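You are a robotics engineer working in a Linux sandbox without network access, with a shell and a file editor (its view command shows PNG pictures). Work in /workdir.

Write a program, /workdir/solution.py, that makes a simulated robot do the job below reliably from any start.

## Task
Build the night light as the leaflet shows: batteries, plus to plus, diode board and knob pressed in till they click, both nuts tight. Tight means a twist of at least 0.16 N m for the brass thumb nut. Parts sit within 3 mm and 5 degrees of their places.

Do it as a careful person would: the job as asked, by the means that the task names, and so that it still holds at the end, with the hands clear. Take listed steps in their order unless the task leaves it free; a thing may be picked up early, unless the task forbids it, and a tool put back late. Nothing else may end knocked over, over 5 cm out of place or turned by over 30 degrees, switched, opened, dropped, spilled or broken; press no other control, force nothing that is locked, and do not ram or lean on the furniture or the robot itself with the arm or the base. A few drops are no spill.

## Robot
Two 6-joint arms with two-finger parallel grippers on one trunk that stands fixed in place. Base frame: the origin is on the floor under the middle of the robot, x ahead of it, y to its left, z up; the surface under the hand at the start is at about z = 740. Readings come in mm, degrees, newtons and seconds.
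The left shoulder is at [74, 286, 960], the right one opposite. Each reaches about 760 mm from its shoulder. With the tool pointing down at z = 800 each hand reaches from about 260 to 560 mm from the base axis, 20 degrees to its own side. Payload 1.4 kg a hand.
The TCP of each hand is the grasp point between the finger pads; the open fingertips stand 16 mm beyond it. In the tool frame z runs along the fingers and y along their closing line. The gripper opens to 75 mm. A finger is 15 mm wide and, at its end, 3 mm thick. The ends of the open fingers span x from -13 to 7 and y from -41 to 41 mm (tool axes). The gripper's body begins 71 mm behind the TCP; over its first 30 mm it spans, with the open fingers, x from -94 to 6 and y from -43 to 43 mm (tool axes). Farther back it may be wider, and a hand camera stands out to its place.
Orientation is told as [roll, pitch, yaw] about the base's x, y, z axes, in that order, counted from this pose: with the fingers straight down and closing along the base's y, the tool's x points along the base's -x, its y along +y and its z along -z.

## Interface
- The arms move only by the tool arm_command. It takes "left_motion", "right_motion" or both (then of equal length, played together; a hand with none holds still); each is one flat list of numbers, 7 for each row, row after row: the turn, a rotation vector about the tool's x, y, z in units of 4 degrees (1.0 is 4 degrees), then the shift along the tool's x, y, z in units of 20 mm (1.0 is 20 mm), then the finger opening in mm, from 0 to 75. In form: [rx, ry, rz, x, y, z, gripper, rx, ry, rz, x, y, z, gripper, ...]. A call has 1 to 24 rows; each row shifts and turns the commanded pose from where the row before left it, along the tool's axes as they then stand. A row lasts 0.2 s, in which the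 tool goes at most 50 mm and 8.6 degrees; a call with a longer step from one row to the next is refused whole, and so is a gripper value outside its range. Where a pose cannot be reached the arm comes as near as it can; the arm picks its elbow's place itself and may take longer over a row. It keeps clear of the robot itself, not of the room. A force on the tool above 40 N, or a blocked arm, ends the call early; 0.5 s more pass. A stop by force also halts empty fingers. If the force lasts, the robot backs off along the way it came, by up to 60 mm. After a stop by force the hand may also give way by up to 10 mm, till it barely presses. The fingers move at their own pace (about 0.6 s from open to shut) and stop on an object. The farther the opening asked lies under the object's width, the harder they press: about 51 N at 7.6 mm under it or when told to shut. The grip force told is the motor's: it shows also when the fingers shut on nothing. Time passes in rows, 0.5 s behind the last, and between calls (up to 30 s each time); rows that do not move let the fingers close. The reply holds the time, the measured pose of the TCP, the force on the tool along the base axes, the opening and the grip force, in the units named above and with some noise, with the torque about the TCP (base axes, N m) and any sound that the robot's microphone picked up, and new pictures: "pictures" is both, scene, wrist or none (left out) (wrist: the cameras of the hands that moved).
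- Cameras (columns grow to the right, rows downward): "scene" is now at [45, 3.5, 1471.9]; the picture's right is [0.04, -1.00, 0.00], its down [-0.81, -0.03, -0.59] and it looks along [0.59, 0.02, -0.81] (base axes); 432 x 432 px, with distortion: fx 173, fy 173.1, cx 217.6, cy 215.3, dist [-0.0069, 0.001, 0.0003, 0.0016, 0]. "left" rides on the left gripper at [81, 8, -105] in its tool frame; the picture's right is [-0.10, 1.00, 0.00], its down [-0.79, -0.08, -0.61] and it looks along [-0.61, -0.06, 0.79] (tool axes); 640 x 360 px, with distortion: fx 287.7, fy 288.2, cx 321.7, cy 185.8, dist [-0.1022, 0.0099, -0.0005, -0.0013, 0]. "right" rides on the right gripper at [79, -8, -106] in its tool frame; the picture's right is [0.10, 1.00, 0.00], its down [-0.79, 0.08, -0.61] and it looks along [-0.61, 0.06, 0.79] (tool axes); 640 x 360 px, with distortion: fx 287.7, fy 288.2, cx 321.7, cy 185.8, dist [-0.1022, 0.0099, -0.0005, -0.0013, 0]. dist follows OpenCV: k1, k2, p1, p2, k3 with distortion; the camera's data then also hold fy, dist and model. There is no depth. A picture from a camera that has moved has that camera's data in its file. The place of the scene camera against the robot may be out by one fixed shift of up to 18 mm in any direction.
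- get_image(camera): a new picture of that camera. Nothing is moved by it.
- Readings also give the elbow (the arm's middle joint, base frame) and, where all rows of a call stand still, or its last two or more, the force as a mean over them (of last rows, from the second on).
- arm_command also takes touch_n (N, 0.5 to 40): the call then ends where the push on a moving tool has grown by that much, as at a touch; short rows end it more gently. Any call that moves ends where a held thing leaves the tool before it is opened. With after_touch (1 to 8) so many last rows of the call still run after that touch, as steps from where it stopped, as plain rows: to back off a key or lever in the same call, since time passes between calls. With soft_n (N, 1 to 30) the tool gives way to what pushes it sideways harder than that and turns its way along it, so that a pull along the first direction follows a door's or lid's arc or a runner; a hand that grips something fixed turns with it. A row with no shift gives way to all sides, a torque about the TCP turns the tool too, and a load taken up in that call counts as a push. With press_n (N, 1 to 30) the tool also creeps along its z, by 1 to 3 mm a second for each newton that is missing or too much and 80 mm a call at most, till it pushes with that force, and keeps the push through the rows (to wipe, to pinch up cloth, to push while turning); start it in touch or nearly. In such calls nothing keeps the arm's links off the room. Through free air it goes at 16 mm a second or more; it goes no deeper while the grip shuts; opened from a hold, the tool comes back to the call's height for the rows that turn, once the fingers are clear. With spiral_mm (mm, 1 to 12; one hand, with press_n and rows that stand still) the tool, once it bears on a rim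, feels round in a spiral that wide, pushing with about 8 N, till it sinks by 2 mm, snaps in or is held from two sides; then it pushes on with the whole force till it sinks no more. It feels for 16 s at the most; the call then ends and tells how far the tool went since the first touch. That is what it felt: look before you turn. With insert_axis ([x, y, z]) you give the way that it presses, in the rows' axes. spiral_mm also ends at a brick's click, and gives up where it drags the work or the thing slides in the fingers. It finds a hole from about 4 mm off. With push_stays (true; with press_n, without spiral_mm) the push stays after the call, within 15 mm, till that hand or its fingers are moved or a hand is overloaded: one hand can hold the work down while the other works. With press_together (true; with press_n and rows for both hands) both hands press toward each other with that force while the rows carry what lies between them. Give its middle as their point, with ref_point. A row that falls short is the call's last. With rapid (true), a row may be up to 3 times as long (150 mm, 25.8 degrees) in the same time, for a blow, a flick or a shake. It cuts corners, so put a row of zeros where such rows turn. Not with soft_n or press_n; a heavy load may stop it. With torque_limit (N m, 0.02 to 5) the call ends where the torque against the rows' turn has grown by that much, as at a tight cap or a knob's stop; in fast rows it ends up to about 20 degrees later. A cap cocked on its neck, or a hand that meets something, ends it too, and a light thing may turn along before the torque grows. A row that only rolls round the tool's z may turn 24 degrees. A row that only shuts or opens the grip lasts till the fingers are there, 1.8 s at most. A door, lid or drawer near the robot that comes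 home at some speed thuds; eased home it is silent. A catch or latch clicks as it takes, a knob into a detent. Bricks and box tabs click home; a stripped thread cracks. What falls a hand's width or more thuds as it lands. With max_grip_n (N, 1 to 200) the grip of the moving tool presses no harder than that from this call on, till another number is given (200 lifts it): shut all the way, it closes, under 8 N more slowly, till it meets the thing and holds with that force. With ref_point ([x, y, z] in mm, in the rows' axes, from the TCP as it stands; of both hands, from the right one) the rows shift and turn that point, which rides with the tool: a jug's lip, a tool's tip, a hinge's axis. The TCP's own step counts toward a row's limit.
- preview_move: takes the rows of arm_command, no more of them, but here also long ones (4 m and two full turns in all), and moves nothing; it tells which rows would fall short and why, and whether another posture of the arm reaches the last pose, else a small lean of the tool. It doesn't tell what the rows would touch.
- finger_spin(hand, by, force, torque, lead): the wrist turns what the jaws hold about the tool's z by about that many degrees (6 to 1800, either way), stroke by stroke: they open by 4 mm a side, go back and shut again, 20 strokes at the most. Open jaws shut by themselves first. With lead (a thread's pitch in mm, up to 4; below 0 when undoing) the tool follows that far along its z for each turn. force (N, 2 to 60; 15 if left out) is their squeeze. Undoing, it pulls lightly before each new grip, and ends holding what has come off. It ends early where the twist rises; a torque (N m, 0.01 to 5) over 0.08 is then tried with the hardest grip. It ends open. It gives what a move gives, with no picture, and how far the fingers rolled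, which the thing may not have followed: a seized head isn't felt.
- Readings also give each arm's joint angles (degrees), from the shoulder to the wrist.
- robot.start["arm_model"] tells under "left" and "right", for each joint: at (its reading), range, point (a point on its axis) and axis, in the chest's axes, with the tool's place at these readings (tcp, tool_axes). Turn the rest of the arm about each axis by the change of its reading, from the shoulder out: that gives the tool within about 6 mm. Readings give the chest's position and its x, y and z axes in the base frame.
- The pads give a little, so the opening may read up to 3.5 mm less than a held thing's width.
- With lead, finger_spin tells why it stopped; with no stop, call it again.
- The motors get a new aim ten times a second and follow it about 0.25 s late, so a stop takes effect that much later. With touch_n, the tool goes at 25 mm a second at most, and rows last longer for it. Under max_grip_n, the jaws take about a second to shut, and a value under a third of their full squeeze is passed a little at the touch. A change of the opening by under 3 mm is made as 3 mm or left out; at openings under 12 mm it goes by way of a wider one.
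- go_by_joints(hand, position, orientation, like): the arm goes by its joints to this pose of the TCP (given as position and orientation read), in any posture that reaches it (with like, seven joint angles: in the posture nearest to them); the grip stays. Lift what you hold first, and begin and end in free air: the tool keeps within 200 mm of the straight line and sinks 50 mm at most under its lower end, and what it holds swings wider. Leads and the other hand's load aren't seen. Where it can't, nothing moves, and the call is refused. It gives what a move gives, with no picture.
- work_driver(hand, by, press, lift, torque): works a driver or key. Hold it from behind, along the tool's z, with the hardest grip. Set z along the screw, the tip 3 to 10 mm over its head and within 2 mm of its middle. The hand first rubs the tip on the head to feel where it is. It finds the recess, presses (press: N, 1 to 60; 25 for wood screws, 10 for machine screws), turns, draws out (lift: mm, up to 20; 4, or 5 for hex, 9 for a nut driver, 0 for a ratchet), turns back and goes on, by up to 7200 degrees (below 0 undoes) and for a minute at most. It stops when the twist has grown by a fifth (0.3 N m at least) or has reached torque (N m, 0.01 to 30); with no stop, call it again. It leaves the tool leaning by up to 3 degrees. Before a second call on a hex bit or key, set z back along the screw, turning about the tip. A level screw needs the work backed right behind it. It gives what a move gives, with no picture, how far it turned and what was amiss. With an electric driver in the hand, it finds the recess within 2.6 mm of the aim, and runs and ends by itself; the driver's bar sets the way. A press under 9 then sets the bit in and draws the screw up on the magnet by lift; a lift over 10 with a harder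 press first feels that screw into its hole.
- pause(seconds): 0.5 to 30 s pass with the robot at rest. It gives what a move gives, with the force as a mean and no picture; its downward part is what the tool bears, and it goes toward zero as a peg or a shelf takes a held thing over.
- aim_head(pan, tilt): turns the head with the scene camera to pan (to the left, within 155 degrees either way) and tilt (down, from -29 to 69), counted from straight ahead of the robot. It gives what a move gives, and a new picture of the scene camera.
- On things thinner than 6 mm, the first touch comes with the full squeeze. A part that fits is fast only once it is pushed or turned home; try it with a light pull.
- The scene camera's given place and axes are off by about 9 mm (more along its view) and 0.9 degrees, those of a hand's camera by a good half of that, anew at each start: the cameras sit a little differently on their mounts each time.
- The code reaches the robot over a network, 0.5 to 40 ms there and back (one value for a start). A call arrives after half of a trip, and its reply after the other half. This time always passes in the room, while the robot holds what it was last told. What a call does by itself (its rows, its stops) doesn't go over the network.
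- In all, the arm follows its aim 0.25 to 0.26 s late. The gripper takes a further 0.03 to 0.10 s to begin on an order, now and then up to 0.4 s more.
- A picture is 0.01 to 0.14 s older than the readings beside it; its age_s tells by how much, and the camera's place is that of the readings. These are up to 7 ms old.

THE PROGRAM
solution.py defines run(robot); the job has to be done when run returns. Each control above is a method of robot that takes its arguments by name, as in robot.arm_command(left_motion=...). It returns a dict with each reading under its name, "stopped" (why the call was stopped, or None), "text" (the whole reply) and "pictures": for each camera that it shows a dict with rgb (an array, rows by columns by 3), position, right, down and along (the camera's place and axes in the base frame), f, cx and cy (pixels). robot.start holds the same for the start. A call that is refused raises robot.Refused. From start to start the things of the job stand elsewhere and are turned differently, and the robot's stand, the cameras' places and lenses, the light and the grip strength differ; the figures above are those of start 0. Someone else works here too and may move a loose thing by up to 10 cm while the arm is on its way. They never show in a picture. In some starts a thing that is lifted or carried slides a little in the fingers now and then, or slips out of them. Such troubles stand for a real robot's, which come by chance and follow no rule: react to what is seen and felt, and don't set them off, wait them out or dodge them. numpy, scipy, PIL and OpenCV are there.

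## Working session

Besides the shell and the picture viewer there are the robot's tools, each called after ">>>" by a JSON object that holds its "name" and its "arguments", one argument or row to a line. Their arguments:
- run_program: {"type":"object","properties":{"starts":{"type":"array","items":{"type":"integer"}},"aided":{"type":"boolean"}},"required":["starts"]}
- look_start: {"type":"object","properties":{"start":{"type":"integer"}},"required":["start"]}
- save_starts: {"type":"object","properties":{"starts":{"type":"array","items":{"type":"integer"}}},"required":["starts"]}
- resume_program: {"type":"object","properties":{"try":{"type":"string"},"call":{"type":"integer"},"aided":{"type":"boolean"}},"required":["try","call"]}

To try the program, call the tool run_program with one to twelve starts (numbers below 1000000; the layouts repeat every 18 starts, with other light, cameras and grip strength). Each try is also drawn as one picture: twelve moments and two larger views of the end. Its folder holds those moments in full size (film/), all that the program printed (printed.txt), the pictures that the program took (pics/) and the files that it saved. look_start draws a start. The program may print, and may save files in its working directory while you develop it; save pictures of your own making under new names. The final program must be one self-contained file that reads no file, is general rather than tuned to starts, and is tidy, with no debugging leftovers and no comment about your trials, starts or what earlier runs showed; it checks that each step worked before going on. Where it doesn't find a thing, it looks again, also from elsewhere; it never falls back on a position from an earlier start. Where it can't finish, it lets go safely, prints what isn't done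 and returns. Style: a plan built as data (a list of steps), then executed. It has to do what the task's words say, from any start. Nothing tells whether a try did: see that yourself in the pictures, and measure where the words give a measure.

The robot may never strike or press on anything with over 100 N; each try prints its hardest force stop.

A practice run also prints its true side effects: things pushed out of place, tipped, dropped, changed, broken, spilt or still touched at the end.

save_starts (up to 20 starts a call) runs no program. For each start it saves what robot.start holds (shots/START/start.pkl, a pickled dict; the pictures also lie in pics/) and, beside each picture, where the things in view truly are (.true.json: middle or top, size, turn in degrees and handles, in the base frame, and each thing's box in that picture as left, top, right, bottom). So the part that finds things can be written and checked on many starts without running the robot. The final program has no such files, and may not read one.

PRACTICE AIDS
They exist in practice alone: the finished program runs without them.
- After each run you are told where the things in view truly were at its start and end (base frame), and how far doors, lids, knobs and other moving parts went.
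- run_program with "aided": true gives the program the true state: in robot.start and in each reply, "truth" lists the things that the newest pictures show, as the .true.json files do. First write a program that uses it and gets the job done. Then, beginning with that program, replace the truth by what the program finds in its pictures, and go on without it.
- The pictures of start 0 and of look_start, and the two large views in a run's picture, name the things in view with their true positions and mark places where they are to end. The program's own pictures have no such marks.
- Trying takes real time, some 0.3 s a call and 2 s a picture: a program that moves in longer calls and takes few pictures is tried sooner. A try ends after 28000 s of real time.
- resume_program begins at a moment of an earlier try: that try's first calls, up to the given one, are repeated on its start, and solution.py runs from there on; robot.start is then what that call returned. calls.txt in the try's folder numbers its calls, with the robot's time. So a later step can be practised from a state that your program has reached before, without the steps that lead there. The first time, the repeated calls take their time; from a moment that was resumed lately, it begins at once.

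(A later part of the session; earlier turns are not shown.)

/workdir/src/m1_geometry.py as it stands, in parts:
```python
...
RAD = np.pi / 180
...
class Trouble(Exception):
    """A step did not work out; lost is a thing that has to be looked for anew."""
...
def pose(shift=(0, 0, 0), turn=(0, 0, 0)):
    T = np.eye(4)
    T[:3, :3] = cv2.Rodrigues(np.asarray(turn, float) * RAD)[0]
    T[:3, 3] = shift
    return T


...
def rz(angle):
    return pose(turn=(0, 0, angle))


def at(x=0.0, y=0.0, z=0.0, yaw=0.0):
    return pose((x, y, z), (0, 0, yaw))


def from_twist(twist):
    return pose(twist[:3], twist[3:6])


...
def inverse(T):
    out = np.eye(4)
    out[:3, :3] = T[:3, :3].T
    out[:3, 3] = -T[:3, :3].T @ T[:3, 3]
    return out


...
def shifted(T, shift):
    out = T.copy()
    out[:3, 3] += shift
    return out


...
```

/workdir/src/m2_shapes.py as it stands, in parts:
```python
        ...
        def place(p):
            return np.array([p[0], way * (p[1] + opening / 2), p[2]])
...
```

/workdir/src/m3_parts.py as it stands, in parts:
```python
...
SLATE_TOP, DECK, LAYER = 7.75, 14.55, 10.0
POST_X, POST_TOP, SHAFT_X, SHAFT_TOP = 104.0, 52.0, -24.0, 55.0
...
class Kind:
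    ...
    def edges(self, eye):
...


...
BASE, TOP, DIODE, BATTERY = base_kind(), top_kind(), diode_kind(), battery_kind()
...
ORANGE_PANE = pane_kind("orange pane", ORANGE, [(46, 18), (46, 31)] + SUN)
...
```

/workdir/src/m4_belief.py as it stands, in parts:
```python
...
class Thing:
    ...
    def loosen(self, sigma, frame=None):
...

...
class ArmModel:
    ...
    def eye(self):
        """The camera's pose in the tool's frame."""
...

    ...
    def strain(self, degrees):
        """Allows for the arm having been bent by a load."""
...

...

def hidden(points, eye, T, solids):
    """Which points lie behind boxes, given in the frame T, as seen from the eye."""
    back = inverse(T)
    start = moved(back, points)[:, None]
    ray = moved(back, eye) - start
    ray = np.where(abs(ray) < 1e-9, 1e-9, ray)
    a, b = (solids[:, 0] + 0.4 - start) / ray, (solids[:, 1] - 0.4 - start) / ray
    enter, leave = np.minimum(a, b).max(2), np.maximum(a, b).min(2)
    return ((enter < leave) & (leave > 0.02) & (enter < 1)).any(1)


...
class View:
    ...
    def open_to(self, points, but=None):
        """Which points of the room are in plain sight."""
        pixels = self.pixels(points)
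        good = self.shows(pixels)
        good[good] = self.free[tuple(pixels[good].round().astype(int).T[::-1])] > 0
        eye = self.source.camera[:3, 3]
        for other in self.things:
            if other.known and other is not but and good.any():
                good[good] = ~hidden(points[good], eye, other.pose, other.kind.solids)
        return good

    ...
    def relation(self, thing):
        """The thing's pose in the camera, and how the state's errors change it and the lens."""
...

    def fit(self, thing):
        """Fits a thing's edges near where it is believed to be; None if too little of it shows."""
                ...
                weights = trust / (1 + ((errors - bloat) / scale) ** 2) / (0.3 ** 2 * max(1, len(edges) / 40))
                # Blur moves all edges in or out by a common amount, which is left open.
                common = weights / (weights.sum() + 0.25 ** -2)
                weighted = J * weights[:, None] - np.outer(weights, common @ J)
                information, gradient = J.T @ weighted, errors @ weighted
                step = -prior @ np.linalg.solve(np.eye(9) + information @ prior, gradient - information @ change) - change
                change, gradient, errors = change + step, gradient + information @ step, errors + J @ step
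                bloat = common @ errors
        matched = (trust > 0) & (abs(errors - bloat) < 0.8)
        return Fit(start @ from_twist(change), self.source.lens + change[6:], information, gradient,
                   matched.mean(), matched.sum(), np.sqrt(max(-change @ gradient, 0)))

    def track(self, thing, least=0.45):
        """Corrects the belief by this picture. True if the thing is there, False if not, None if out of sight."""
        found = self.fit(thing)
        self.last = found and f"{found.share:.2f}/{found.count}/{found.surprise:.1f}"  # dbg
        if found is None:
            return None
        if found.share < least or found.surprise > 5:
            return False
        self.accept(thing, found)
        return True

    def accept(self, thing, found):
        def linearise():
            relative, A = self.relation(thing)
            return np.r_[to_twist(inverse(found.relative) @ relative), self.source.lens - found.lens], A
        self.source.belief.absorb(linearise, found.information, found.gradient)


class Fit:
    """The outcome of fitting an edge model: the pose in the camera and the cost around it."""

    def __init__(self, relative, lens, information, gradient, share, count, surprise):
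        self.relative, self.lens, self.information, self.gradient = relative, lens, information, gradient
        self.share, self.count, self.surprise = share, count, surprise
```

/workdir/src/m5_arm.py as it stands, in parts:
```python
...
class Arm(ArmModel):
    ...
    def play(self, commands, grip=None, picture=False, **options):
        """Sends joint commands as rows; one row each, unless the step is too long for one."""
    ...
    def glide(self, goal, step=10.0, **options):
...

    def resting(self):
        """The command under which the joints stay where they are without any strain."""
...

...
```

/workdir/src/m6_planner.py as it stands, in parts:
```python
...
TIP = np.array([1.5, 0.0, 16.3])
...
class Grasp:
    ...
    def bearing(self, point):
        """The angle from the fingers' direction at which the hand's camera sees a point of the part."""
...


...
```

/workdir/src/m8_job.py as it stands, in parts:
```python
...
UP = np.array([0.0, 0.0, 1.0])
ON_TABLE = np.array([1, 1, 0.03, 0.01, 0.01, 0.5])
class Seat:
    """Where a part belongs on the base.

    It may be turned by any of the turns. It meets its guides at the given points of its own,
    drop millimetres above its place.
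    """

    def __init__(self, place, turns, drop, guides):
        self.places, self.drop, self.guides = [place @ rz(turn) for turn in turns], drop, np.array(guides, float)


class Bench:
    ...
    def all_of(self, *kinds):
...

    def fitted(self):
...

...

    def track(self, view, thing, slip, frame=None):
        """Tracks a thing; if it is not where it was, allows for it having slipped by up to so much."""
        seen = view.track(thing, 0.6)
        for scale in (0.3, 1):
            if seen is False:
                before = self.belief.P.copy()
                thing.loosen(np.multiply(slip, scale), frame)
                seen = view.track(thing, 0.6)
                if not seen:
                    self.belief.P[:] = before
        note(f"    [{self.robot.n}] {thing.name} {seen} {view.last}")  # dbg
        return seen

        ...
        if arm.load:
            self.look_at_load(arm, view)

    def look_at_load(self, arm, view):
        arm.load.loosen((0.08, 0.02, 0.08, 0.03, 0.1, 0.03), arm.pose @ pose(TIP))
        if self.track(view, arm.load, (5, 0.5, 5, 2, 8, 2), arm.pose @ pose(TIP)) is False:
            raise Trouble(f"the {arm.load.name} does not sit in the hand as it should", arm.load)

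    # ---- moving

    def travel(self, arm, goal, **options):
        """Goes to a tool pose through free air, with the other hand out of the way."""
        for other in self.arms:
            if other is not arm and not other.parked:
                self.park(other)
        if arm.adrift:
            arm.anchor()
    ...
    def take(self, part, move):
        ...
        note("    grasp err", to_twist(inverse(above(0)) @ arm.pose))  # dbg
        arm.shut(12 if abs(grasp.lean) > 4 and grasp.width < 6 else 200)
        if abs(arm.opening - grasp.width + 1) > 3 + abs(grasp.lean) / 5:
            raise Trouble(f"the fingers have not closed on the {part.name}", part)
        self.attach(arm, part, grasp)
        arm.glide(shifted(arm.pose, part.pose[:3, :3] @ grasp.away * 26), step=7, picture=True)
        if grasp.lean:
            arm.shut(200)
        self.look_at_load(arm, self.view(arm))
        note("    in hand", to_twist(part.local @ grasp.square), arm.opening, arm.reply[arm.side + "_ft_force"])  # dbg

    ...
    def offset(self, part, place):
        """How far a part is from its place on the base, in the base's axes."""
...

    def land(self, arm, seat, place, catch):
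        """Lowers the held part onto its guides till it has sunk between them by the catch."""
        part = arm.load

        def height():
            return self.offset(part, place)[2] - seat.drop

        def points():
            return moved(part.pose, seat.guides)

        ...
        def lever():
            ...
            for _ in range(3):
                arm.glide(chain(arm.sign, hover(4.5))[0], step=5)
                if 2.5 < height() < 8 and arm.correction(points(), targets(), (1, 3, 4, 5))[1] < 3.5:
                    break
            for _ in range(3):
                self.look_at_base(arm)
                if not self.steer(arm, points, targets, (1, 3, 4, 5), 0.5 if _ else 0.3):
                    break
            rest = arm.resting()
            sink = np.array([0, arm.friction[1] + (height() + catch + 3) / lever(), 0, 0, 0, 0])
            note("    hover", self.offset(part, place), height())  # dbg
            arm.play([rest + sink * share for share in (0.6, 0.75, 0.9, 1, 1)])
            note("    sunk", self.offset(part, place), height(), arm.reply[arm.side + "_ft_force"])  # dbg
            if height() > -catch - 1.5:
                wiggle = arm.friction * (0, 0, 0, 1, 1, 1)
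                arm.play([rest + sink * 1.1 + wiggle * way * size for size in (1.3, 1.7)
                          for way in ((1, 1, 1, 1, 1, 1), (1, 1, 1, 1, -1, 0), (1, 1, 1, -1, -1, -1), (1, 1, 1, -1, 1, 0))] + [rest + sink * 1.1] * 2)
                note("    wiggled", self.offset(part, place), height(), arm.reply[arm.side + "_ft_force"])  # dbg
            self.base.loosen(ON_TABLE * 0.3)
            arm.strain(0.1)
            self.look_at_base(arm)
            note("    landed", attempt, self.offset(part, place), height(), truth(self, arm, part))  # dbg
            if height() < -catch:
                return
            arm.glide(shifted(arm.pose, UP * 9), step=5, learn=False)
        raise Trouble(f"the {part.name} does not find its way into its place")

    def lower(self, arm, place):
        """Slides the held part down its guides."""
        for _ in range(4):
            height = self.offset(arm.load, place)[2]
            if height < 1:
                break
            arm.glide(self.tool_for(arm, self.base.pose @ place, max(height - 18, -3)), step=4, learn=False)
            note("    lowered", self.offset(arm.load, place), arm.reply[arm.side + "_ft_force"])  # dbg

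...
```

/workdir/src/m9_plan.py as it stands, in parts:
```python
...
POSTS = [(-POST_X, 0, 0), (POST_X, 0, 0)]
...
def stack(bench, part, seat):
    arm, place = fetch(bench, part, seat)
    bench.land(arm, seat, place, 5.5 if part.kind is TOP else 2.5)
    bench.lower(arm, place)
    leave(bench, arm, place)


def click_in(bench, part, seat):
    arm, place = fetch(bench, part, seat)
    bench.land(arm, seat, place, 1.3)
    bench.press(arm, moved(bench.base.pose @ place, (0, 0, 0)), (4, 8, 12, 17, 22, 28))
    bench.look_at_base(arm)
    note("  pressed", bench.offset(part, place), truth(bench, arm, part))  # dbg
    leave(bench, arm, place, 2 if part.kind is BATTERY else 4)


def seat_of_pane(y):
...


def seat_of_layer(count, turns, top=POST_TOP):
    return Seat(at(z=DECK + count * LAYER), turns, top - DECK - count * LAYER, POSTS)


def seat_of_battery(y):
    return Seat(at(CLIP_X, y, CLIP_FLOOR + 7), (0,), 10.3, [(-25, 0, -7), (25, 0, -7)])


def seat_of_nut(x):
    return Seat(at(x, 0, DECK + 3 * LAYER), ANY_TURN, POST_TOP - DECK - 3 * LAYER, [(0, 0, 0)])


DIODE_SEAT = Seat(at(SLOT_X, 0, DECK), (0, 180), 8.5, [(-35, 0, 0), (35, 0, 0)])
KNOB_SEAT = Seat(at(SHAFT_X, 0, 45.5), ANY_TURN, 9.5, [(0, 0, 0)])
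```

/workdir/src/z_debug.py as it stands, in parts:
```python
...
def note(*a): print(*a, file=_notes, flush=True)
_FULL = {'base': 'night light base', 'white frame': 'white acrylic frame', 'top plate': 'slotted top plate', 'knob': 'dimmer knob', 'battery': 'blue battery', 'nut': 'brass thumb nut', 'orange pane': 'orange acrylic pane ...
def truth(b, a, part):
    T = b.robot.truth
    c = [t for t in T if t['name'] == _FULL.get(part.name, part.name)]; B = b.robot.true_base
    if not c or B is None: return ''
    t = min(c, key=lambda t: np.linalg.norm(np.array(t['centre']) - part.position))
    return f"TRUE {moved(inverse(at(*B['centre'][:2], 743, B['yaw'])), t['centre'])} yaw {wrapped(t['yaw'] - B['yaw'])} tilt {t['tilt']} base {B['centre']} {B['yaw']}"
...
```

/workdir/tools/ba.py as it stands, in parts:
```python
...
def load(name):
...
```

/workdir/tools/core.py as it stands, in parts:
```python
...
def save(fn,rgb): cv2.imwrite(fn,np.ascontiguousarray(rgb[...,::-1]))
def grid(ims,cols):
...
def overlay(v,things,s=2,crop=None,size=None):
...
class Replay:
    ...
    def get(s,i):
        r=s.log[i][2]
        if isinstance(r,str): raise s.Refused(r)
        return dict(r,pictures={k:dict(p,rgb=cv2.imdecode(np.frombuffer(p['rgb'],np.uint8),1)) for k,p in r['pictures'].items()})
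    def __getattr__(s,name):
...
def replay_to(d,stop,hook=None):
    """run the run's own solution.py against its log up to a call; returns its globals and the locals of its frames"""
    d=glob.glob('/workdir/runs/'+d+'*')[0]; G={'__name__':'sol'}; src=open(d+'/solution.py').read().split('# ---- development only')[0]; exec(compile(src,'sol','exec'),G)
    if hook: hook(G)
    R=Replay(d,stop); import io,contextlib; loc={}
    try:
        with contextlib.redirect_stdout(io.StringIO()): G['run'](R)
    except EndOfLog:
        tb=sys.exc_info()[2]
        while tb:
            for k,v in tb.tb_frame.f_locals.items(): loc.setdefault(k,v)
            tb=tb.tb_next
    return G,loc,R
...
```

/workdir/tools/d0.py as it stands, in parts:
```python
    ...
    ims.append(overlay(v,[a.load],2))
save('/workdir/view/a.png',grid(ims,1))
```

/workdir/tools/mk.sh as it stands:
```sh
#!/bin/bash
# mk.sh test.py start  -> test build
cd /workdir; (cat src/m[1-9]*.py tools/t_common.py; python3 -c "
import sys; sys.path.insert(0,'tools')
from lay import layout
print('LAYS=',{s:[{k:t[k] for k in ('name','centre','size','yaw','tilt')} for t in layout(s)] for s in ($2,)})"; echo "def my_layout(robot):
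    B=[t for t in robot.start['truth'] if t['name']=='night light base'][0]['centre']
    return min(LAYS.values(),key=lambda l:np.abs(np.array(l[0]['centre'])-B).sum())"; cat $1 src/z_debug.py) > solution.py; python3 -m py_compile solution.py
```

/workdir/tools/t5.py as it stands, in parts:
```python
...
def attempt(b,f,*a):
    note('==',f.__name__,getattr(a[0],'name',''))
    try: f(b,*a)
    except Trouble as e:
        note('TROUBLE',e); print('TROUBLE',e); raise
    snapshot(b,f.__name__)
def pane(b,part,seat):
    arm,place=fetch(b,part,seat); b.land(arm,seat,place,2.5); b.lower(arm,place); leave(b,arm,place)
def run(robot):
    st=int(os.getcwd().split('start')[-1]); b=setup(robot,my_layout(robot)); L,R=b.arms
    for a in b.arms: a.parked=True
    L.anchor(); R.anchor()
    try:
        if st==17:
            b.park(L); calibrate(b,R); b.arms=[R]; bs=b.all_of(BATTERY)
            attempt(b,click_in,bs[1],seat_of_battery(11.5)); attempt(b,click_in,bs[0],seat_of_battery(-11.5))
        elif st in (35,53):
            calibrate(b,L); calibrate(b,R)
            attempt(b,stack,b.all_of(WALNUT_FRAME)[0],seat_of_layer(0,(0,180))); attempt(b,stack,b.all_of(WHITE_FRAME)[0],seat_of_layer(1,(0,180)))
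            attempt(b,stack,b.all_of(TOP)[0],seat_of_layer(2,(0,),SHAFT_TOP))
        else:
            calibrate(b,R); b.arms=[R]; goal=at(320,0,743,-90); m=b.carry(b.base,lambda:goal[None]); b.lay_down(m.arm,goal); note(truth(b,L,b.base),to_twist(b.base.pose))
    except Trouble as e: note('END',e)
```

>>> {"name": "run_program", "arguments": {
  "starts": [17,35,71],
  "aided": true
}}

```text
start 17: the program ran to its end; ended at 213 s after 209 calls; force stops 0; side effects: light cell1 is still touched; picture: runs/021_start17/film.png
truly, at the start (base frame, mm): night light base middle [366.0, -11.0, 769.0], turned 167.0 degrees; walnut frame middle [306.0, 451.0, 755.0], turned -86.0 degrees; white acrylic frame middle [503.0, 332.0, 761.0], turned -97.0 degrees; slotted top plate middle [414.0, 343.0, 761.0], turned -97.0 degrees; orange acrylic pane middle [432.0, -261.0, 775.0], turned -87.0 degrees; green acrylic pane middle [514.0, -385.0, 793.0], turned -87.0 degrees; blue acrylic pane middle [507.0, -257.0, 810.0], turned -87.0 degrees; diode board middle [329.0, -362.0, 751.0], turned 81.0 degrees; dimmer knob middle [336.0, -151.0, 747.0], turned -100.0 degrees; blue battery middle [399.0, -223.0, 753.0], turned 101.0 degrees; blue battery middle [269.0, -157.0, 747.0], turned -148.0 degrees; brass thumb nut middle [233.0, -311.0, 747.0], turned 168.0 degrees; brass thumb nut middle [244.0, -435.0, 747.0], turned 56.0 degrees; pane parts board middle [416.0, -328.0, 750.0], turned -87.0 degrees; frame parts board middle [414.0, 343.0, 748.0], turned -97.0 degrees
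truly, at the end (base frame, mm): night light base middle [366.0, -11.0, 769.0], turned 167.0 degrees; walnut frame middle [306.0, 451.0, 755.0], turned -86.0 degrees; white acrylic frame middle [503.0, 332.0, 761.0], turned -97.0 degrees; slotted top plate middle [414.0, 343.0, 761.0], turned -97.0 degrees; orange acrylic pane middle [432.0, -261.0, 775.0], turned -87.0 degrees; green acrylic pane middle [514.0, -385.0, 793.0], turned -87.0 degrees; blue acrylic pane middle [507.0, -257.0, 810.0], turned -87.0 degrees; dimmer knob middle [336.0, -151.0, 747.0], turned -100.0 degrees; blue battery middle [431.0, -17.0, 782.0], turned 167.0 degrees; blue battery middle [424.0, -36.0, 769.0], turned 168.0 degrees; brass thumb nut middle [233.0, -311.0, 747.0], turned 168.0 degrees; frame parts board middle [414.0, 343.0, 748.0], turned -97.0 degrees; night light leaflet middle [705.0, 116.0, 873.0], turned -92.0 degrees; pane parts board middle [416.0, -328.0, 750.0], turned -87.0 degrees
right [ 1.1  -1.25  0.79 -2.23  1.36 -1.35  0.07  0.1   0.79  0.49  3.07 -1.33  8.94 -0.23 -0.15  0.4   0.01 -0.66  0.69]
TROUBLE the battery does not find its way into its place

start 35: the program ran to its end; ended at 67 s after 33 calls; force stops 0; side effects: light frame1 is still touched; picture: runs/021_start35/film.png
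truly, at the start (base frame, mm): night light base middle [366.0, -11.0, 769.0], turned 167.0 degrees; walnut frame middle [306.0, 451.0, 755.0], turned -86.0 degrees; white acrylic frame middle [503.0, 332.0, 761.0], turned -97.0 degrees; slotted top plate middle [414.0, 343.0, 761.0], turned -97.0 degrees; orange acrylic pane middle [432.0, -261.0, 775.0], turned -87.0 degrees; green acrylic pane middle [514.0, -385.0, 793.0], turned -87.0 degrees; blue acrylic pane middle [507.0, -257.0, 810.0], turned -87.0 degrees; diode board middle [329.0, -362.0, 751.0], turned 81.0 degrees; dimmer knob middle [336.0, -151.0, 747.0], turned -100.0 degrees; blue battery middle [399.0, -223.0, 753.0], turned 101.0 degrees; blue battery middle [269.0, -157.0, 747.0], turned -148.0 degrees; brass thumb nut middle [233.0, -311.0, 747.0], turned 168.0 degrees; brass thumb nut middle [244.0, -435.0, 747.0], turned 56.0 degrees; frame parts board middle [414.0, 343.0, 748.0], turned -97.0 degrees; pane parts board middle [416.0, -328.0, 750.0], turned -87.0 degrees
truly, at the end (base frame, mm): night light base middle [366.0, -11.0, 769.0], turned 167.0 degrees; walnut frame middle [366.0, -11.0, 794.0], turned 167.0 degrees; white acrylic frame middle [503.0, 332.0, 761.0], turned -97.0 degrees; slotted top plate middle [414.0, 343.0, 761.0], turned -97.0 degrees; orange acrylic pane middle [432.0, -261.0, 775.0], turned -87.0 degrees; green acrylic pane middle [514.0, -385.0, 793.0], turned -87.0 degrees; blue acrylic pane middle [507.0, -257.0, 810.0], turned -87.0 degrees; diode board middle [329.0, -362.0, 751.0], turned 81.0 degrees; dimmer knob middle [336.0, -151.0, 747.0], turned -100.0 degrees; blue battery middle [399.0, -223.0, 753.0], turned 101.0 degrees; blue battery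 middle [269.0, -157.0, 747.0], turned -148.0 degrees; brass thumb nut middle [233.0, -311.0, 747.0], turned 168.0 degrees; brass thumb nut middle [244.0, -435.0, 747.0], turned 56.0 degrees; pane parts board middle [416.0, -328.0, 750.0], turned -87.0 degrees; frame parts board middle [414.0, 343.0, 748.0], turned -97.0 degrees; night light leaflet middle [705.0, 116.0, 873.0], turned -92.0 degrees
left [ 0.56 -0.64  0.02 -0.84  1.73 -0.96  0.07  0.1   0.8   0.51  2.65  1.81 -3.05 -0.01 -0.24 -0.39 -0.09 -0.48  0.66]
right [ 1.1  -0.91  0.43 -1.95  1.37 -1.79  0.06  0.1   0.72  0.51 -0.82 -2.08  3.63  0.37 -0.1  -0.04  0.03 -0.37  1.43]
TROUBLE the walnut frame does not sit in the hand as it should

start 71: the program ran to its end; ended at 33 s after 18 calls; force stops 0; side effects: none; picture: runs/021_start71/film.png
truly, at the start (base frame, mm): night light base middle [366.0, -11.0, 769.0], turned 167.0 degrees; walnut frame middle [306.0, 451.0, 755.0], turned -86.0 degrees; white acrylic frame middle [503.0, 332.0, 761.0], turned -97.0 degrees; slotted top plate middle [414.0, 343.0, 761.0], turned -97.0 degrees; orange acrylic pane middle [432.0, -261.0, 775.0], turned -87.0 degrees; green acrylic pane middle [514.0, -385.0, 793.0], turned -87.0 degrees; blue acrylic pane middle [507.0, -257.0, 810.0], turned -87.0 degrees; diode board middle [329.0, -362.0, 751.0], turned 81.0 degrees; dimmer knob middle [336.0, -151.0, 747.0], turned -100.0 degrees; blue battery middle [399.0, -223.0, 753.0], turned 101.0 degrees; blue battery middle [269.0, -157.0, 747.0], turned -148.0 degrees; brass thumb nut middle [233.0, -311.0, 747.0], turned 168.0 degrees; brass thumb nut middle [244.0, -435.0, 747.0], turned 56.0 degrees; frame parts board middle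 [414.0, 343.0, 748.0], turned -97.0 degrees; pane parts board middle [416.0, -328.0, 750.0], turned -87.0 degrees
truly, at the end (base frame, mm): night light base middle [321.0, 2.0, 769.0], turned -91.0 degrees; walnut frame middle [306.0, 451.0, 755.0], turned -86.0 degrees; white acrylic frame middle [503.0, 332.0, 761.0], turned -97.0 degrees; slotted top plate middle [414.0, 343.0, 761.0], turned -97.0 degrees; green acrylic pane middle [514.0, -385.0, 793.0], turned -87.0 degrees; blue acrylic pane middle [507.0, -257.0, 810.0], turned -87.0 degrees; dimmer knob middle [336.0, -151.0, 747.0], turned -100.0 degrees; blue battery middle [269.0, -157.0, 747.0], turned -148.0 degrees; brass thumb nut middle [244.0, -435.0, 747.0], turned 56.0 degrees; frame parts board middle [414.0, 343.0, 748.0], turned -97.0 degrees; pane parts board middle [416.0, -328.0, 750.0], turned -87.0 degrees; night light leaflet middle [705.0, 116.0, 873.0], turned -92.0 degrees
right [ 1.11 -1.46  1.1  -2.55  1.34 -1.82  0.07  0.11  0.81  0.5   0.57 -6.35  6.27 -0.22  0.12  0.01 -0.42 -0.13  0.62]
```

```bash
cd /workdir; for s in 17 35 71; do echo "#### $s"; cut -c1-170 runs/021_start$s/notes.txt | grep -v "\] base True\|steer" | head -70; done
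```

```text
#### 17
== click_in battery
  battery: right cost 2.0 final True gap 8.0 tool [-11.65  -0.    13.75  15.69  -0.   179.32] goal [424.81 -35.36 768.18   0.01  -0.01 167.41]
    [8] battery True 0.87/65/0.8
    [9] battery True 0.91/67/1.5
    grasp err [ 0.41 -0.46  1.12  0.01  0.13  0.11]
    [13] battery True 0.74/35/1.1
    in hand [-0.53  0.02 -1.53 -0.07  0.53 -0.44] 13.2 [-0.3, -0.2, -2.2]
    [14] battery True 0.96/47/3.2
    [16] battery True 0.96/45/0.7
    [22] battery True 0.96/45/0.6
    [27] battery True 0.96/45/0.6
    hover [-1.52 -1.48 15.33] 5.034506228913415
    sunk [ 0.53 -0.09 10.07] -0.23418638329542318 [-2.3, -1.1, 2.4]
    wiggled [1.41 1.04 7.34] -2.9595445026865264 [-1.9, -0.3, 2.9]
    [35] battery True 0.74/35/1.4
    landed 0 [1.24 0.25 7.75] -2.5492321021962425 TRUE [-62.14  11.31  32.  ] yaw 1.0 tilt 2 base [366.0, -11.0, 769.0] 167.0
    press 4 [-2.0, -1.5, 3.3] [436.37 -37.59 785.48] []
    press 8 [-0.9, 0.0, 6.3] [436.22 -37.96 779.51] ['heard: snap']
    [39] battery True 0.85/34/0.7
  pressed [1.2  0.23 1.67] TRUE [-62.14  11.31  26.  ] yaw 1.0 tilt 2 base [366.0, -11.0, 769.0] 167.0
    [42] battery True 0.94/63/1.8
  left [0.18 0.28 0.53] 0.2555350401973322 TRUE [-62.14  11.31  26.  ] yaw 1.0 tilt 2 base [366.0, -11.0, 769.0] 167.0
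SNAP 42 click_in 56.1
== click_in battery
  battery: right cost 14.9 final True gap 3.2 tool [ 17.17  -0.    14.18  31.26  -0.   177.27] goal [430.05 -12.29 768.2    0.03  -0.02 167.64]
    [43] battery True 0.91/61/1.8
    [44] battery True 0.87/61/1.4
    grasp err [-0.27 -1.37 -0.06  0.19  0.03  0.04]
    [50] battery True 1.00/22/1.7
    in hand [ 0.97 -0.01 -0.79 -0.09  0.24 -0.17] 13.0 [-0.5, 0.0, -2.3]
    [51] battery True 1.00/22/1.7
    [53] battery True 1.00/22/1.1
    [62] battery True 1.00/22/0.9
    hover [-1.6  -2.48 18.06] 7.759863973537676
    sunk [-0.06 -0.59 12.08] 1.7848265588029335 [-2.8, -0.6, 2.8]
    wiggled [-0.18 -0.54 11.8 ] 1.4957596733771652 [-3.2, -2.3, 3.9]
    [65] battery True 1.00/22/0.6
    landed 0 [-0.44 -0.74 12.31] 2.0055390658106944 TRUE [-65.73 -13.12  36.  ] yaw 0.0 tilt 3 base [366.0, -11.0, 769.0] 167.0
    [68] battery True 1.00/22/0.8
    [75] battery True 1.00/22/0.5
    [78] battery True 1.00/22/0.5
    hover [-0.83 -0.47 12.68] 2.379560496010754
    sunk [-0.52  0.21 11.3 ] 0.9982501587269326 [-2.2, -2.2, 3.8]
    wiggled [-0.33  0.14 11.2 ] 0.8983358168429731 [-1.1, -0.4, 5.5]
    [81] battery True 1.00/22/0.5
    landed 1 [-0.91 -0.32 12.01] 1.7088276486845189 TRUE [-66.93 -12.37  36.  ] yaw 0.0 tilt 3 base [366.0, -11.0, 769.0] 167.0
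    [86] battery True 1.00/22/0.7
    [95] battery True 1.00/22/0.5
    [97] battery True 1.00/22/0.4
    hover [ 0.16 -0.6  12.74] 2.4370785963817525
    sunk [ 0.85  0.19 11.39] 1.0942446635343686 [-2.3, -1.5, 3.1]
    wiggled [ 0.75  0.09 11.38] 1.0811690917096257 [-2.7, -1.3, 4.5]
    [100] battery True 1.00/22/0.4
    landed 2 [ 0.29 -0.35 12.12] 1.8152509090339208 TRUE [-65.96 -12.15  36.  ] yaw 0.0 tilt 3 base [366.0, -11.0, 769.0] 167.0
    [103] battery True 1.00/22/0.3
    [109] battery True 1.00/22/0.3
    hover [-1.24 -0.86 13.15] 2.8519439999934093
    sunk [-1.07 -0.46 11.91] 1.610938646163504 [-3.1, -2.4, 3.6]
    wiggled [-1.03 -0.4  11.89] 1.5901519023811943 [-1.3, -0.4, 5.0]
    [112] battery True 1.00/22/0.4
    landed 3 [-1.   -0.45 11.94] 1.6410864159436187 TRUE [-66.93 -12.37  35.  ] yaw 0.0 tilt 3 base [366.0, -11.0, 769.0] 167.0
    [115] battery True 1.00/22/0.3
    [122] battery True 1.00/22/0.2
    [131] battery True 1.00/22/0.2
    hover [-1.14 -0.47 13.91] 3.6058480842622203
    sunk [-0.57  0.07 11.95] 1.6477606709422616 [-2.8, -2.1, 3.8]
    wiggled [-0.05  0.08 11.6 ] 1.302080164962831 [-2.9, -2.3, 3.9]
    [134] battery True 1.00/22/0.8
    landed 4 [-0.69  0.13 11.96] 1.6575636787864596 TRUE [-65.96 -12.15  35.  ] yaw 0.0 tilt 3 base [366.0, -11.0, 769.0] 167.0
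    [139] battery True 1.00/22/0.4
#### 35
== stack walnut frame
  walnut frame: left cost 1.4 final True gap 8.0 tool [ 53.5   0.   18.3   0.   -0.  180. ] goal [367.01 -10.67 757.56   0.03   0.   167.56]
    [11] walnut frame True 0.83/219/2.1
    [12] walnut frame True 0.81/229/1.2
    grasp err [-1.23 -0.34 -0.02  0.    0.01 -0.62]
    [16] walnut frame True 0.87/178/1.7
    in hand [-0.73  0.19 -0.51  0.16 -0.05  0.47] 57.0 [0.7, -1.6, -2.5]
    [18] walnut frame True 0.83/170/0.7
    [20] walnut frame True 0.72/150/0.4
    [25] walnut frame True 0.74/155/0.3
    hover [-1.44  1.51 42.39] 4.940457556963452
    sunk [ 1.15 -0.34 33.96] -3.4914486774325724 [-1.1, 1.4, 0.0]
    wiggled [ 1.81 -1.13 29.6 ] -7.846028711184093 [-2.9, 1.9, -0.1]
    [28] walnut frame True 0.80/125/2.8
    landed 0 [ 0.62 -2.17 35.95] -1.50323560507195 TRUE [ 0.  0. 50.] yaw 0.0 tilt 1 base [366.0, -11.0, 769.0] 167.0
    [33] walnut frame False 0.55/107/1.9
TROUBLE the walnut frame does not sit in the hand as it should
END the walnut frame does not sit in the hand as it should
#### 71
  base: right cost 0.0 final True gap 8.0 tool [ -1.5    0.    25.05   0.    -0.   180.  ] goal [320.   0. 743.   0.   0. -90.]
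    grasp err [-0.21 -0.18 -0.86 -0.32 -0.14 -0.12]
    in hand [0.47 0.01 0.83 0.11 0.12 0.21] 57.7 [0.2, 0.0, -8.9]
TRUE [-0.  0. 26.] yaw 0.0 tilt 0 base [321.0, 2.0, 769.0] -91.0 [320.88  -0.03 743.29   0.    -0.   -90.36]
```

```bash
cd /workdir; cat > tools/ov.py <<'E'
# ov.py run scale WxH cols stop... : overlay of load (+base) as believed after that call
from core import *
def hook(G): G['note']=lambda *a:None; G['truth']=lambda *a:''; G['snapshot']=lambda *a:None; G['sounds']=lambda *a:''
import os; d=glob.glob('/workdir/runs/'+sys.argv[1]+'*')[0]; os.chdir(d); ims=[]; sc=float(sys.argv[2]); size=[int(x) for x in sys.argv[3].split('x')]
for stop in map(int,sys.argv[5:]):
    G,loc,R=replay_to(sys.argv[1],stop,hook); b=loc.get('b') or loc.get('bench')
    pics=R.get(stop)['pictures']; side=[s for s in pics if s!='scene'][0]; a=[a for a in b.arms if a.side==side][0]; v=G['View'](a,pics[side],b.things)
    v.rgb=(255*(v.rgb/255.)**.75).astype(np.uint8)
    o=overlay(v,[t for t in (a.load,b.base,loc.get('part')) if t is not None],sc); cx,cy=320*sc,150*sc
    x0=int(max(cx-size[0]/2,0)); y0=int(max(cy-size[1]/2,0)); o=np.ascontiguousarray(o[y0:y0+size[1],x0:x0+size[0]]); cv2.putText(o,str(stop),(2,12),0,.5,(255,0,0),1); ims.append(o)
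save('/workdir/view/a.png',grid(ims,int(sys.argv[4])))
E
grep -n "\[2[0-9]\]\|\[33\]" runs/021_start35/notes.txt; python3 tools/ov.py 021_start35 2.5 600x750 2 25 28; cp view/a.png view/b.png; python3 tools/ov.py 021_start17 3 600x600 2 27 44 50 62
```

```text
11:    [20] base True 0.95/123/0.5
12:    [20] walnut frame True 0.72/150/0.4
14:    [25] base True 0.94/119/0.7
15:    [25] walnut frame True 0.74/155/0.3
20:    [28] base True 0.96/137/1.3
21:    [28] walnut frame True 0.80/125/2.8
23:    [33] base True 0.95/110/1.8
24:    [33] walnut frame False 0.55/107/1.9
```

View /workdir/view/b.png

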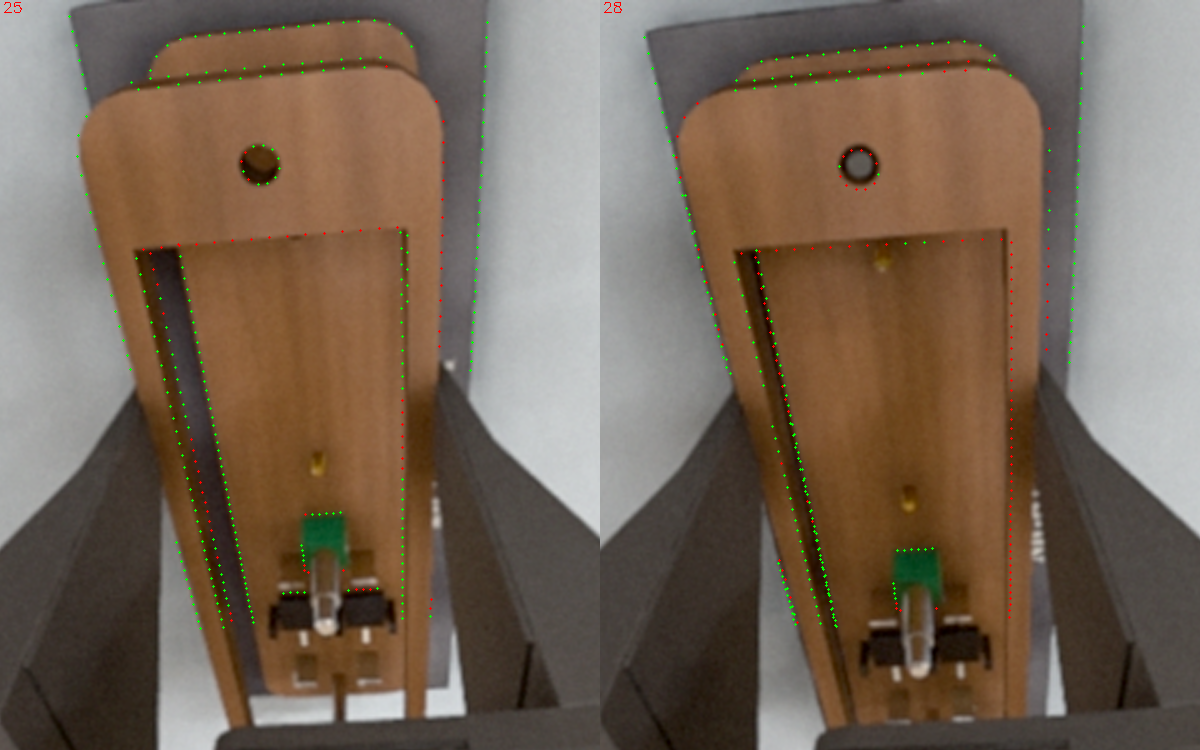

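View /workdir/view/a.png

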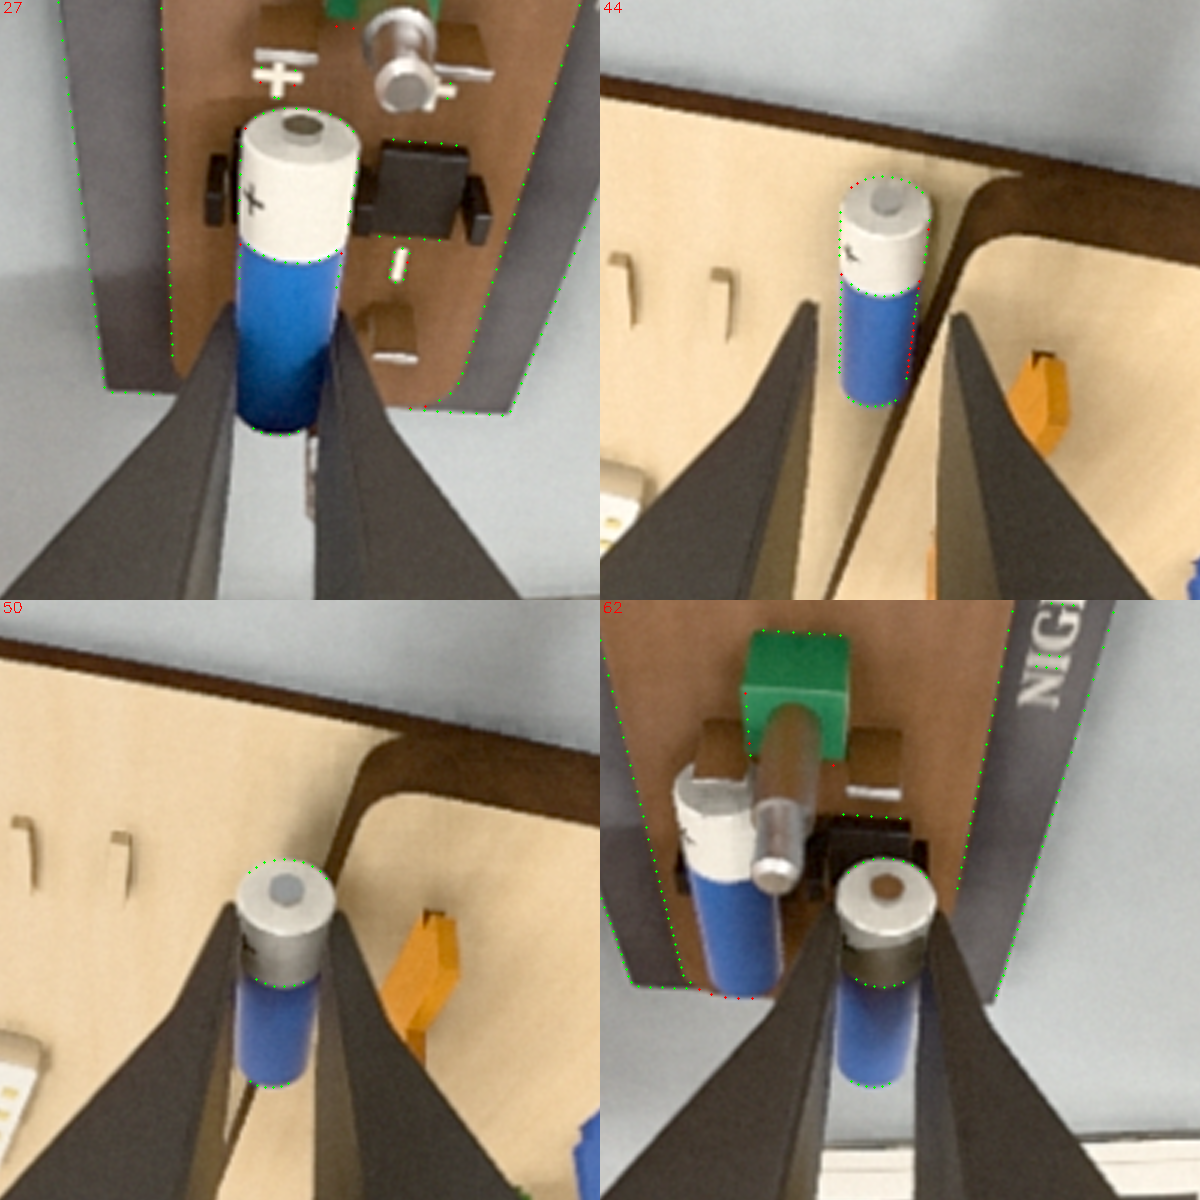

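```bash
cd /workdir; cat > tools/d2.py <<'E'
from core import *
import os
def hook(G):
    G['note']=lambda *a:None; G['truth']=lambda *a:''; G['snapshot']=lambda *a:None; G['sounds']=lambda *a:''
    old=G['View'].accept
    def acc(s,t,f):
        def st():
            rel,A=s.relation(t); C=A[:3]@s.source.belief.P@A[:3].T; los=inverse(rel)[:3,3]; d=np.linalg.norm(los); return d,np.sqrt(los@C@los)/d
        a=st(); old(s,t,f); b=st()
        if t.name in NAMES: print(s.source.robot.n,t.name,'dist %.1f+-%.2f -> %.1f+-%.2f'%(*a,*b),'pos',t.pose[:3,3],'mount',s.source.errors[10:13],'lens',s.source.lens,file=sys.stderr)
    G['View'].accept=acc
NAMES=sys.argv[3].split(',')
os.chdir(glob.glob('/workdir/runs/'+sys.argv[1]+'*')[0]); replay_to(sys.argv[1],int(sys.argv[2]),hook)
E
python3 tools/d2.py 021_start17 80 battery,fingers 2>&1 | cut -c1-170
```

```text
4 fingers dist 133.5+-7.00 -> 124.4+-0.57 pos [351.06 -24.92 899.67] mount [ 2.62 -1.62  9.14] lens [ 0.06 -0.33 -0.35]
5 fingers dist 124.3+-0.56 -> 124.7+-0.53 pos [370.76 -14.14 850.39] mount [ 3.02 -1.03  8.77] lens [ 0.12 -0.48  0.59]
6 fingers dist 124.8+-0.47 -> 124.8+-0.46 pos [368.19 -18.67 828.19] mount [ 3.12 -1.23  8.74] lens [ 0.16 -0.6   0.34]
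8 battery dist 165.6+-1.30 -> 166.4+-0.87 pos [ 270.07 -156.98  746.9 ] mount [ 3.07 -1.34  8.97] lens [-0.01 -0.67  0.64]
9 battery dist 140.7+-0.92 -> 140.2+-0.63 pos [ 269.84 -156.86  746.85] mount [ 3.07 -1.34  9.01] lens [-0.03 -0.71  0.69]
13 battery dist 125.7+-0.79 -> 125.2+-0.72 pos [ 272.82 -155.38  773.95] mount [ 3.07 -1.35  9.05] lens [-0.05 -0.71  0.71]
14 battery dist 125.3+-0.72 -> 122.8+-0.42 pos [424.29 -35.75 800.04] mount [ 3.02 -1.4   9.14] lens [-0.03 -0.91  1.  ]
16 battery dist 122.8+-0.42 -> 122.6+-0.38 pos [425.6  -33.78 783.69] mount [ 3.01 -1.42  9.11] lens [-0.01 -0.86  0.74]
22 battery dist 122.6+-0.38 -> 122.5+-0.36 pos [427.15 -34.39 783.66] mount [ 3.01 -1.45  9.16] lens [-0.04 -0.91  0.53]
27 battery dist 122.5+-0.36 -> 122.5+-0.34 pos [426.09 -32.79 783.79] mount [ 3.   -1.46  9.14] lens [-0.03 -0.92  0.39]
35 battery dist 122.5+-0.35 -> 122.5+-0.34 pos [423.74 -35.1  775.94] mount [ 3.   -1.48  9.14] lens [-0.03 -0.87  0.19]
39 battery dist 122.4+-0.34 -> 122.5+-0.34 pos [423.71 -35.03 769.86] mount [ 3.   -1.5   9.16] lens [-0.05 -0.86  0.08]
42 battery dist 142.8+-0.58 -> 142.1+-0.51 pos [424.89 -35.   768.72] mount [ 3.01 -1.51  9.17] lens [-0.06 -0.76 -0.04]
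43 battery dist 175.6+-1.61 -> 174.3+-0.77 pos [ 401.09 -221.52  752.72] mount [ 3.   -1.53  9.18] lens [-0.05 -0.79 -0.  ]
44 battery dist 157.7+-0.92 -> 157.5+-0.67 pos [ 400.79 -221.44  752.93] mount [ 3.01 -1.55  9.21] lens [-0.08 -0.79 -0.1 ]
50 battery dist 146.2+-0.77 -> 145.1+-0.51 pos [ 401.21 -220.2   780.88] mount [ 3.01 -1.56  9.26] lens [-0.08 -0.79 -0.04]
51 battery dist 145.1+-0.51 -> 144.6+-0.45 pos [427.09  -9.82 798.68] mount [ 3.02 -1.58  9.28] lens [-0.07 -0.84 -0.08]
53 battery dist 144.5+-0.45 -> 144.2+-0.41 pos [432.85 -10.97 786.39] mount [ 3.03 -1.63  9.38] lens [-0.13 -0.82 -0.31]
62 battery dist 144.1+-0.41 -> 143.9+-0.38 pos [431.72 -10.76 786.29] mount [ 3.03 -1.64  9.41] lens [-0.15 -0.81 -0.41]
65 battery dist 143.9+-0.39 -> 143.8+-0.37 pos [430.1  -12.26 780.53] mount [ 3.03 -1.65  9.43] lens [-0.16 -0.82 -0.5 ]
68 battery dist 143.7+-0.37 -> 143.5+-0.36 pos [430.51 -12.54 780.76] mount [ 3.04 -1.69  9.5 ] lens [-0.21 -0.84 -0.7 ]
75 battery dist 143.5+-0.36 -> 143.4+-0.35 pos [429.64 -12.72 780.53] mount [ 3.04 -1.69  9.51] lens [-0.22 -0.83 -0.77]
78 battery dist 143.4+-0.35 -> 143.3+-0.34 pos [430.33 -12.71 780.92] mount [ 3.05 -1.71  9.55] lens [-0.25 -0.82 -0.88]
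```

```bash
cd /workdir
python3 - <<'E'
p='src/m4_belief.py'; s=open(p).read()
s=s.replace('''def hidden(points, eye, T, solids):
    """Which points lie behind boxes, given in the frame T, as seen from the eye."""''','''def hidden(points, eye, T, solids, margin=-0.4):
    """Which points lie behind boxes, given in the frame T, as seen from the eye."""''')
s=s.replace("a, b = (solids[:, 0] + 0.4 - start) / ray, (solids[:, 1] - 0.4 - start) / ray","a, b = (solids[:, 0] - margin - start) / ray, (solids[:, 1] + margin - start) / ray")
s=s.replace('''                good[good] = ~hidden(points[good], eye, other.pose, other.kind.solids)
        return good''','''                margin = 1.3 if other.holder is self.source else -0.4
                good[good] = ~hidden(points[good], eye, other.pose, other.kind.solids, margin)
        return good''')
old=s[s.index("        matched = (trust > 0)"):s.index("    def accept(")]
new='''        matched = (trust > 0) & (abs(errors - bloat) < 0.8)
        # The model's size and squareness are only so good, which matters for small things.
        blur = 0.4 / np.linalg.norm(edges[:, :3] - edges[:, :3].mean(0), axis=1).max()
        depth = np.r_[inverse(relative)[:3, 3] * blur, np.zeros(6)]
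        flaws = np.outer(depth, depth) + np.diag(np.r_[[0.08] * 3, [0.3 * blur / RAD] * 3, 0, 0, 0] ** 2)
        soften = np.linalg.inv(np.eye(9) + information @ flaws)
        return Fit(start @ from_twist(change), self.source.lens + change[6:], soften @ information, soften @ gradient,
                   matched.mean(), matched.sum(), np.sqrt(max(-change @ gradient, 0)))

    def track(self, thing, slip=None, frame=None, least=0.55, only_slips=False):
        """Corrects the belief by this picture. True if the thing is there, False if not, None if out of sight.

        Where that explains the picture better, the thing is taken to have slipped, by about slip in the frame.
        """
        belief, best = self.source.belief, None
        before, seen = belief.P.copy(), None
        for scale in (0,) if slip is None else (0, 0.25, 1):
            if scale:
                thing.loosen(np.multiply(slip, scale), frame)
            found = self.fit(thing)
            if found:
                seen = False
                if found.surprise < 5 and found.share >= least and (not best or found.count > 1.04 * best[0].count + 3):
                    best = found, scale, belief.P.copy()
            belief.P[:] = before
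            if best and best[0].share > 0.94:
                break
        self.last = best and f"{best[0].share:.2f}/{best[0].count}/{best[0].surprise:.1f} slip {best[1]}"  # dbg
        if best and (best[1] or not only_slips):
            belief.P[:] = best[2]
            self.accept(thing, best[0])
        return True if best else seen

'''
s=s.replace(old,new)
open(p,'w').write(s)

p='src/m8_job.py'; s=open(p).read()
old=s[s.index("    def track(self, view"):s.index("    # ---- moving")]
new='''    def track(self, view, thing, *args, **options):  # dbg
        seen = view.track(thing, *args, **options)  # dbg
        note(f"    [{self.robot.n}] {thing.name} {seen} {view.last}")  # dbg
        return seen  # dbg

    def look_at_base(self, arm):
        """Updates the base, the parts on it and the part in the hand."""
        view = self.view(arm)
        if self.base is not arm.load and self.track(view, self.base, ON_TABLE * 8) is False:
            raise Trouble("the base is not where it was", self.base)
        for thing in self.fitted():
            if thing.kind in (TOP, DIODE):
                view.track(thing, least=0.7)
        if arm.load:
            self.look_at_load(arm, view)

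    def look_at_load(self, arm, view, first=False):
        if self.track(view, arm.load, (5, 0.5, 5, 2, 8, 2), arm.pose @ pose(TIP), 0.5, not first) is False:
            raise Trouble(f"the {arm.load.name} does not sit in the hand as it should", arm.load)

'''
s=s.replace(old,new)
s=s.replace('''        self.look_at_load(arm, self.view(arm))
        note("    in hand"''','''        self.look_at_load(arm, self.view(arm), first=True)
        note("    in hand"''')
old=s[s.index("            rest = arm.resting()\n            sink"):s.index("        raise Trouble(f\"the {part.name} does not find")]
new='''            note("    hover", self.offset(part, place), height())  # dbg
            rest = arm.resting()
            sink = np.array([0, arm.friction[1] + (height() + 4) / lever(), 0, 0, 0, 0])
            arm.play([rest + sink * share for share in (0.6, 0.75, 0.9, 1, 1)])
            note("    sunk", self.offset(part, place), height(), arm.reply[arm.side + "_ft_force"])  # dbg
            for size in (1.6, 2.4):
                if height() > -seat.catch:
                    self.rub(arm, points().mean(0), seat.force, size)
                    note("    rubbed", self.offset(part, place), height(), arm.reply[arm.side + "_ft_force"])  # dbg
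            self.base.loosen(ON_TABLE * 0.3)
            arm.strain(0.1)
            note("    landed", attempt, self.offset(part, place), height(), truth(self, arm, part))  # dbg
            if height() < -seat.catch:
                return
            arm.glide(shifted(arm.pose, UP * 9), step=5, learn=False)
'''
s=s.replace(old,new)
s=s.replace('''    def lower(self, arm, place):''','''    def rub(self, arm, point, force, size):
        """Bears down on a point and works the wrist round, by size times its friction."""
        middle = arm.resting() + arm.bearing(arm.joints, point, -UP * force) + arm.friction * (0, 1, 0, 0, 0, 0)
        angles = np.arange(12) * np.pi / 3
        ways = np.c_[np.zeros((12, 3)), np.cos(angles), np.sin(angles), np.cos(1.5 * angles)]
        arm.play([middle, *(middle + arm.friction * ways * size), middle, middle])

    def lower(self, arm, place):''')
s=s.replace("def land(self, arm, seat, place, catch):","def land(self, arm, seat, place):").replace("till it has sunk between them by the catch.","till it has sunk between them.")
s=s.replace('''    drop millimetres above its place.
    """

    def __init__(self, place, turns, drop, guides):
        self.places, self.drop, self.guides = [place @ rz(turn) for turn in turns], drop, np.array(guides, float)''','''    drop millimetres above its place. It is on them once the force has sunk it by the catch.
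    """

    def __init__(self, place, turns, drop, guides, catch=3.0, force=4.0):
        self.places, self.guides = [place @ rz(turn) for turn in turns], np.array(guides, float)
        self.drop, self.catch, self.force = drop, catch, force''')
open(p,'w').write(s)

p='src/m9_plan.py'; s=open(p).read()
s=s.replace("bench.land(arm, seat, place, 5.5 if part.kind is TOP else 2.5)","bench.land(arm, seat, place)").replace("bench.land(arm, seat, place, 1.3)","bench.land(arm, seat, place)")
s=s.replace('''def seat_of_layer(count, turns, top=POST_TOP):
    return Seat(at(z=DECK + count * LAYER), turns, top - DECK - count * LAYER, POSTS)''','''def seat_of_layer(count, turns, top=POST_TOP):
    return Seat(at(z=DECK + count * LAYER), turns, top - DECK - count * LAYER, POSTS, top - POST_TOP + 3)''')
s=s.replace("[(-25, 0, -7), (25, 0, -7)])","[(-25, 0, -7), (25, 0, -7)], 1.8)").replace("[(-35, 0, 0), (35, 0, 0)])","[(-35, 0, 0), (35, 0, 0)], force=6)")
s=s.replace("POST_TOP - DECK - 3 * LAYER, [(0, 0, 0)])","POST_TOP - DECK - 3 * LAYER, [(0, 0, 0)], -0.5, 2)")
open(p,'w').write(s)
p='src/z_debug.py'; s=open(p).read()
s=s.replace('''def truth(b, a, part):
    T = b.robot.truth''','''def truth(b, a, part):
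    if not b.robot.truth: return ''
    if not a.reply.get('pictures'): a.play([a.command], picture=True)
    T = b.robot.truth''')
open(p,'w').write(s)
p='tools/t5.py'; s=open(p).read()
s=s.replace("b.land(arm,seat,place,2.5)","b.land(arm,seat,place)")
s=s.replace('''            attempt(b,stack,b.all_of(TOP)[0],seat_of_layer(2,(0,),SHAFT_TOP))
''','''            attempt(b,stack,b.all_of(TOP)[0],seat_of_layer(2,(0,),SHAFT_TOP))
            attempt(b,pane,b.all_of(ORANGE_PANE)[0],seat_of_pane(-16))
''').replace("if st==17:","if st in (17,71):")
open(p,'w').write(s)
E
bash tools/mk.sh tools/t5.py 17
```

```text
(no output)
```

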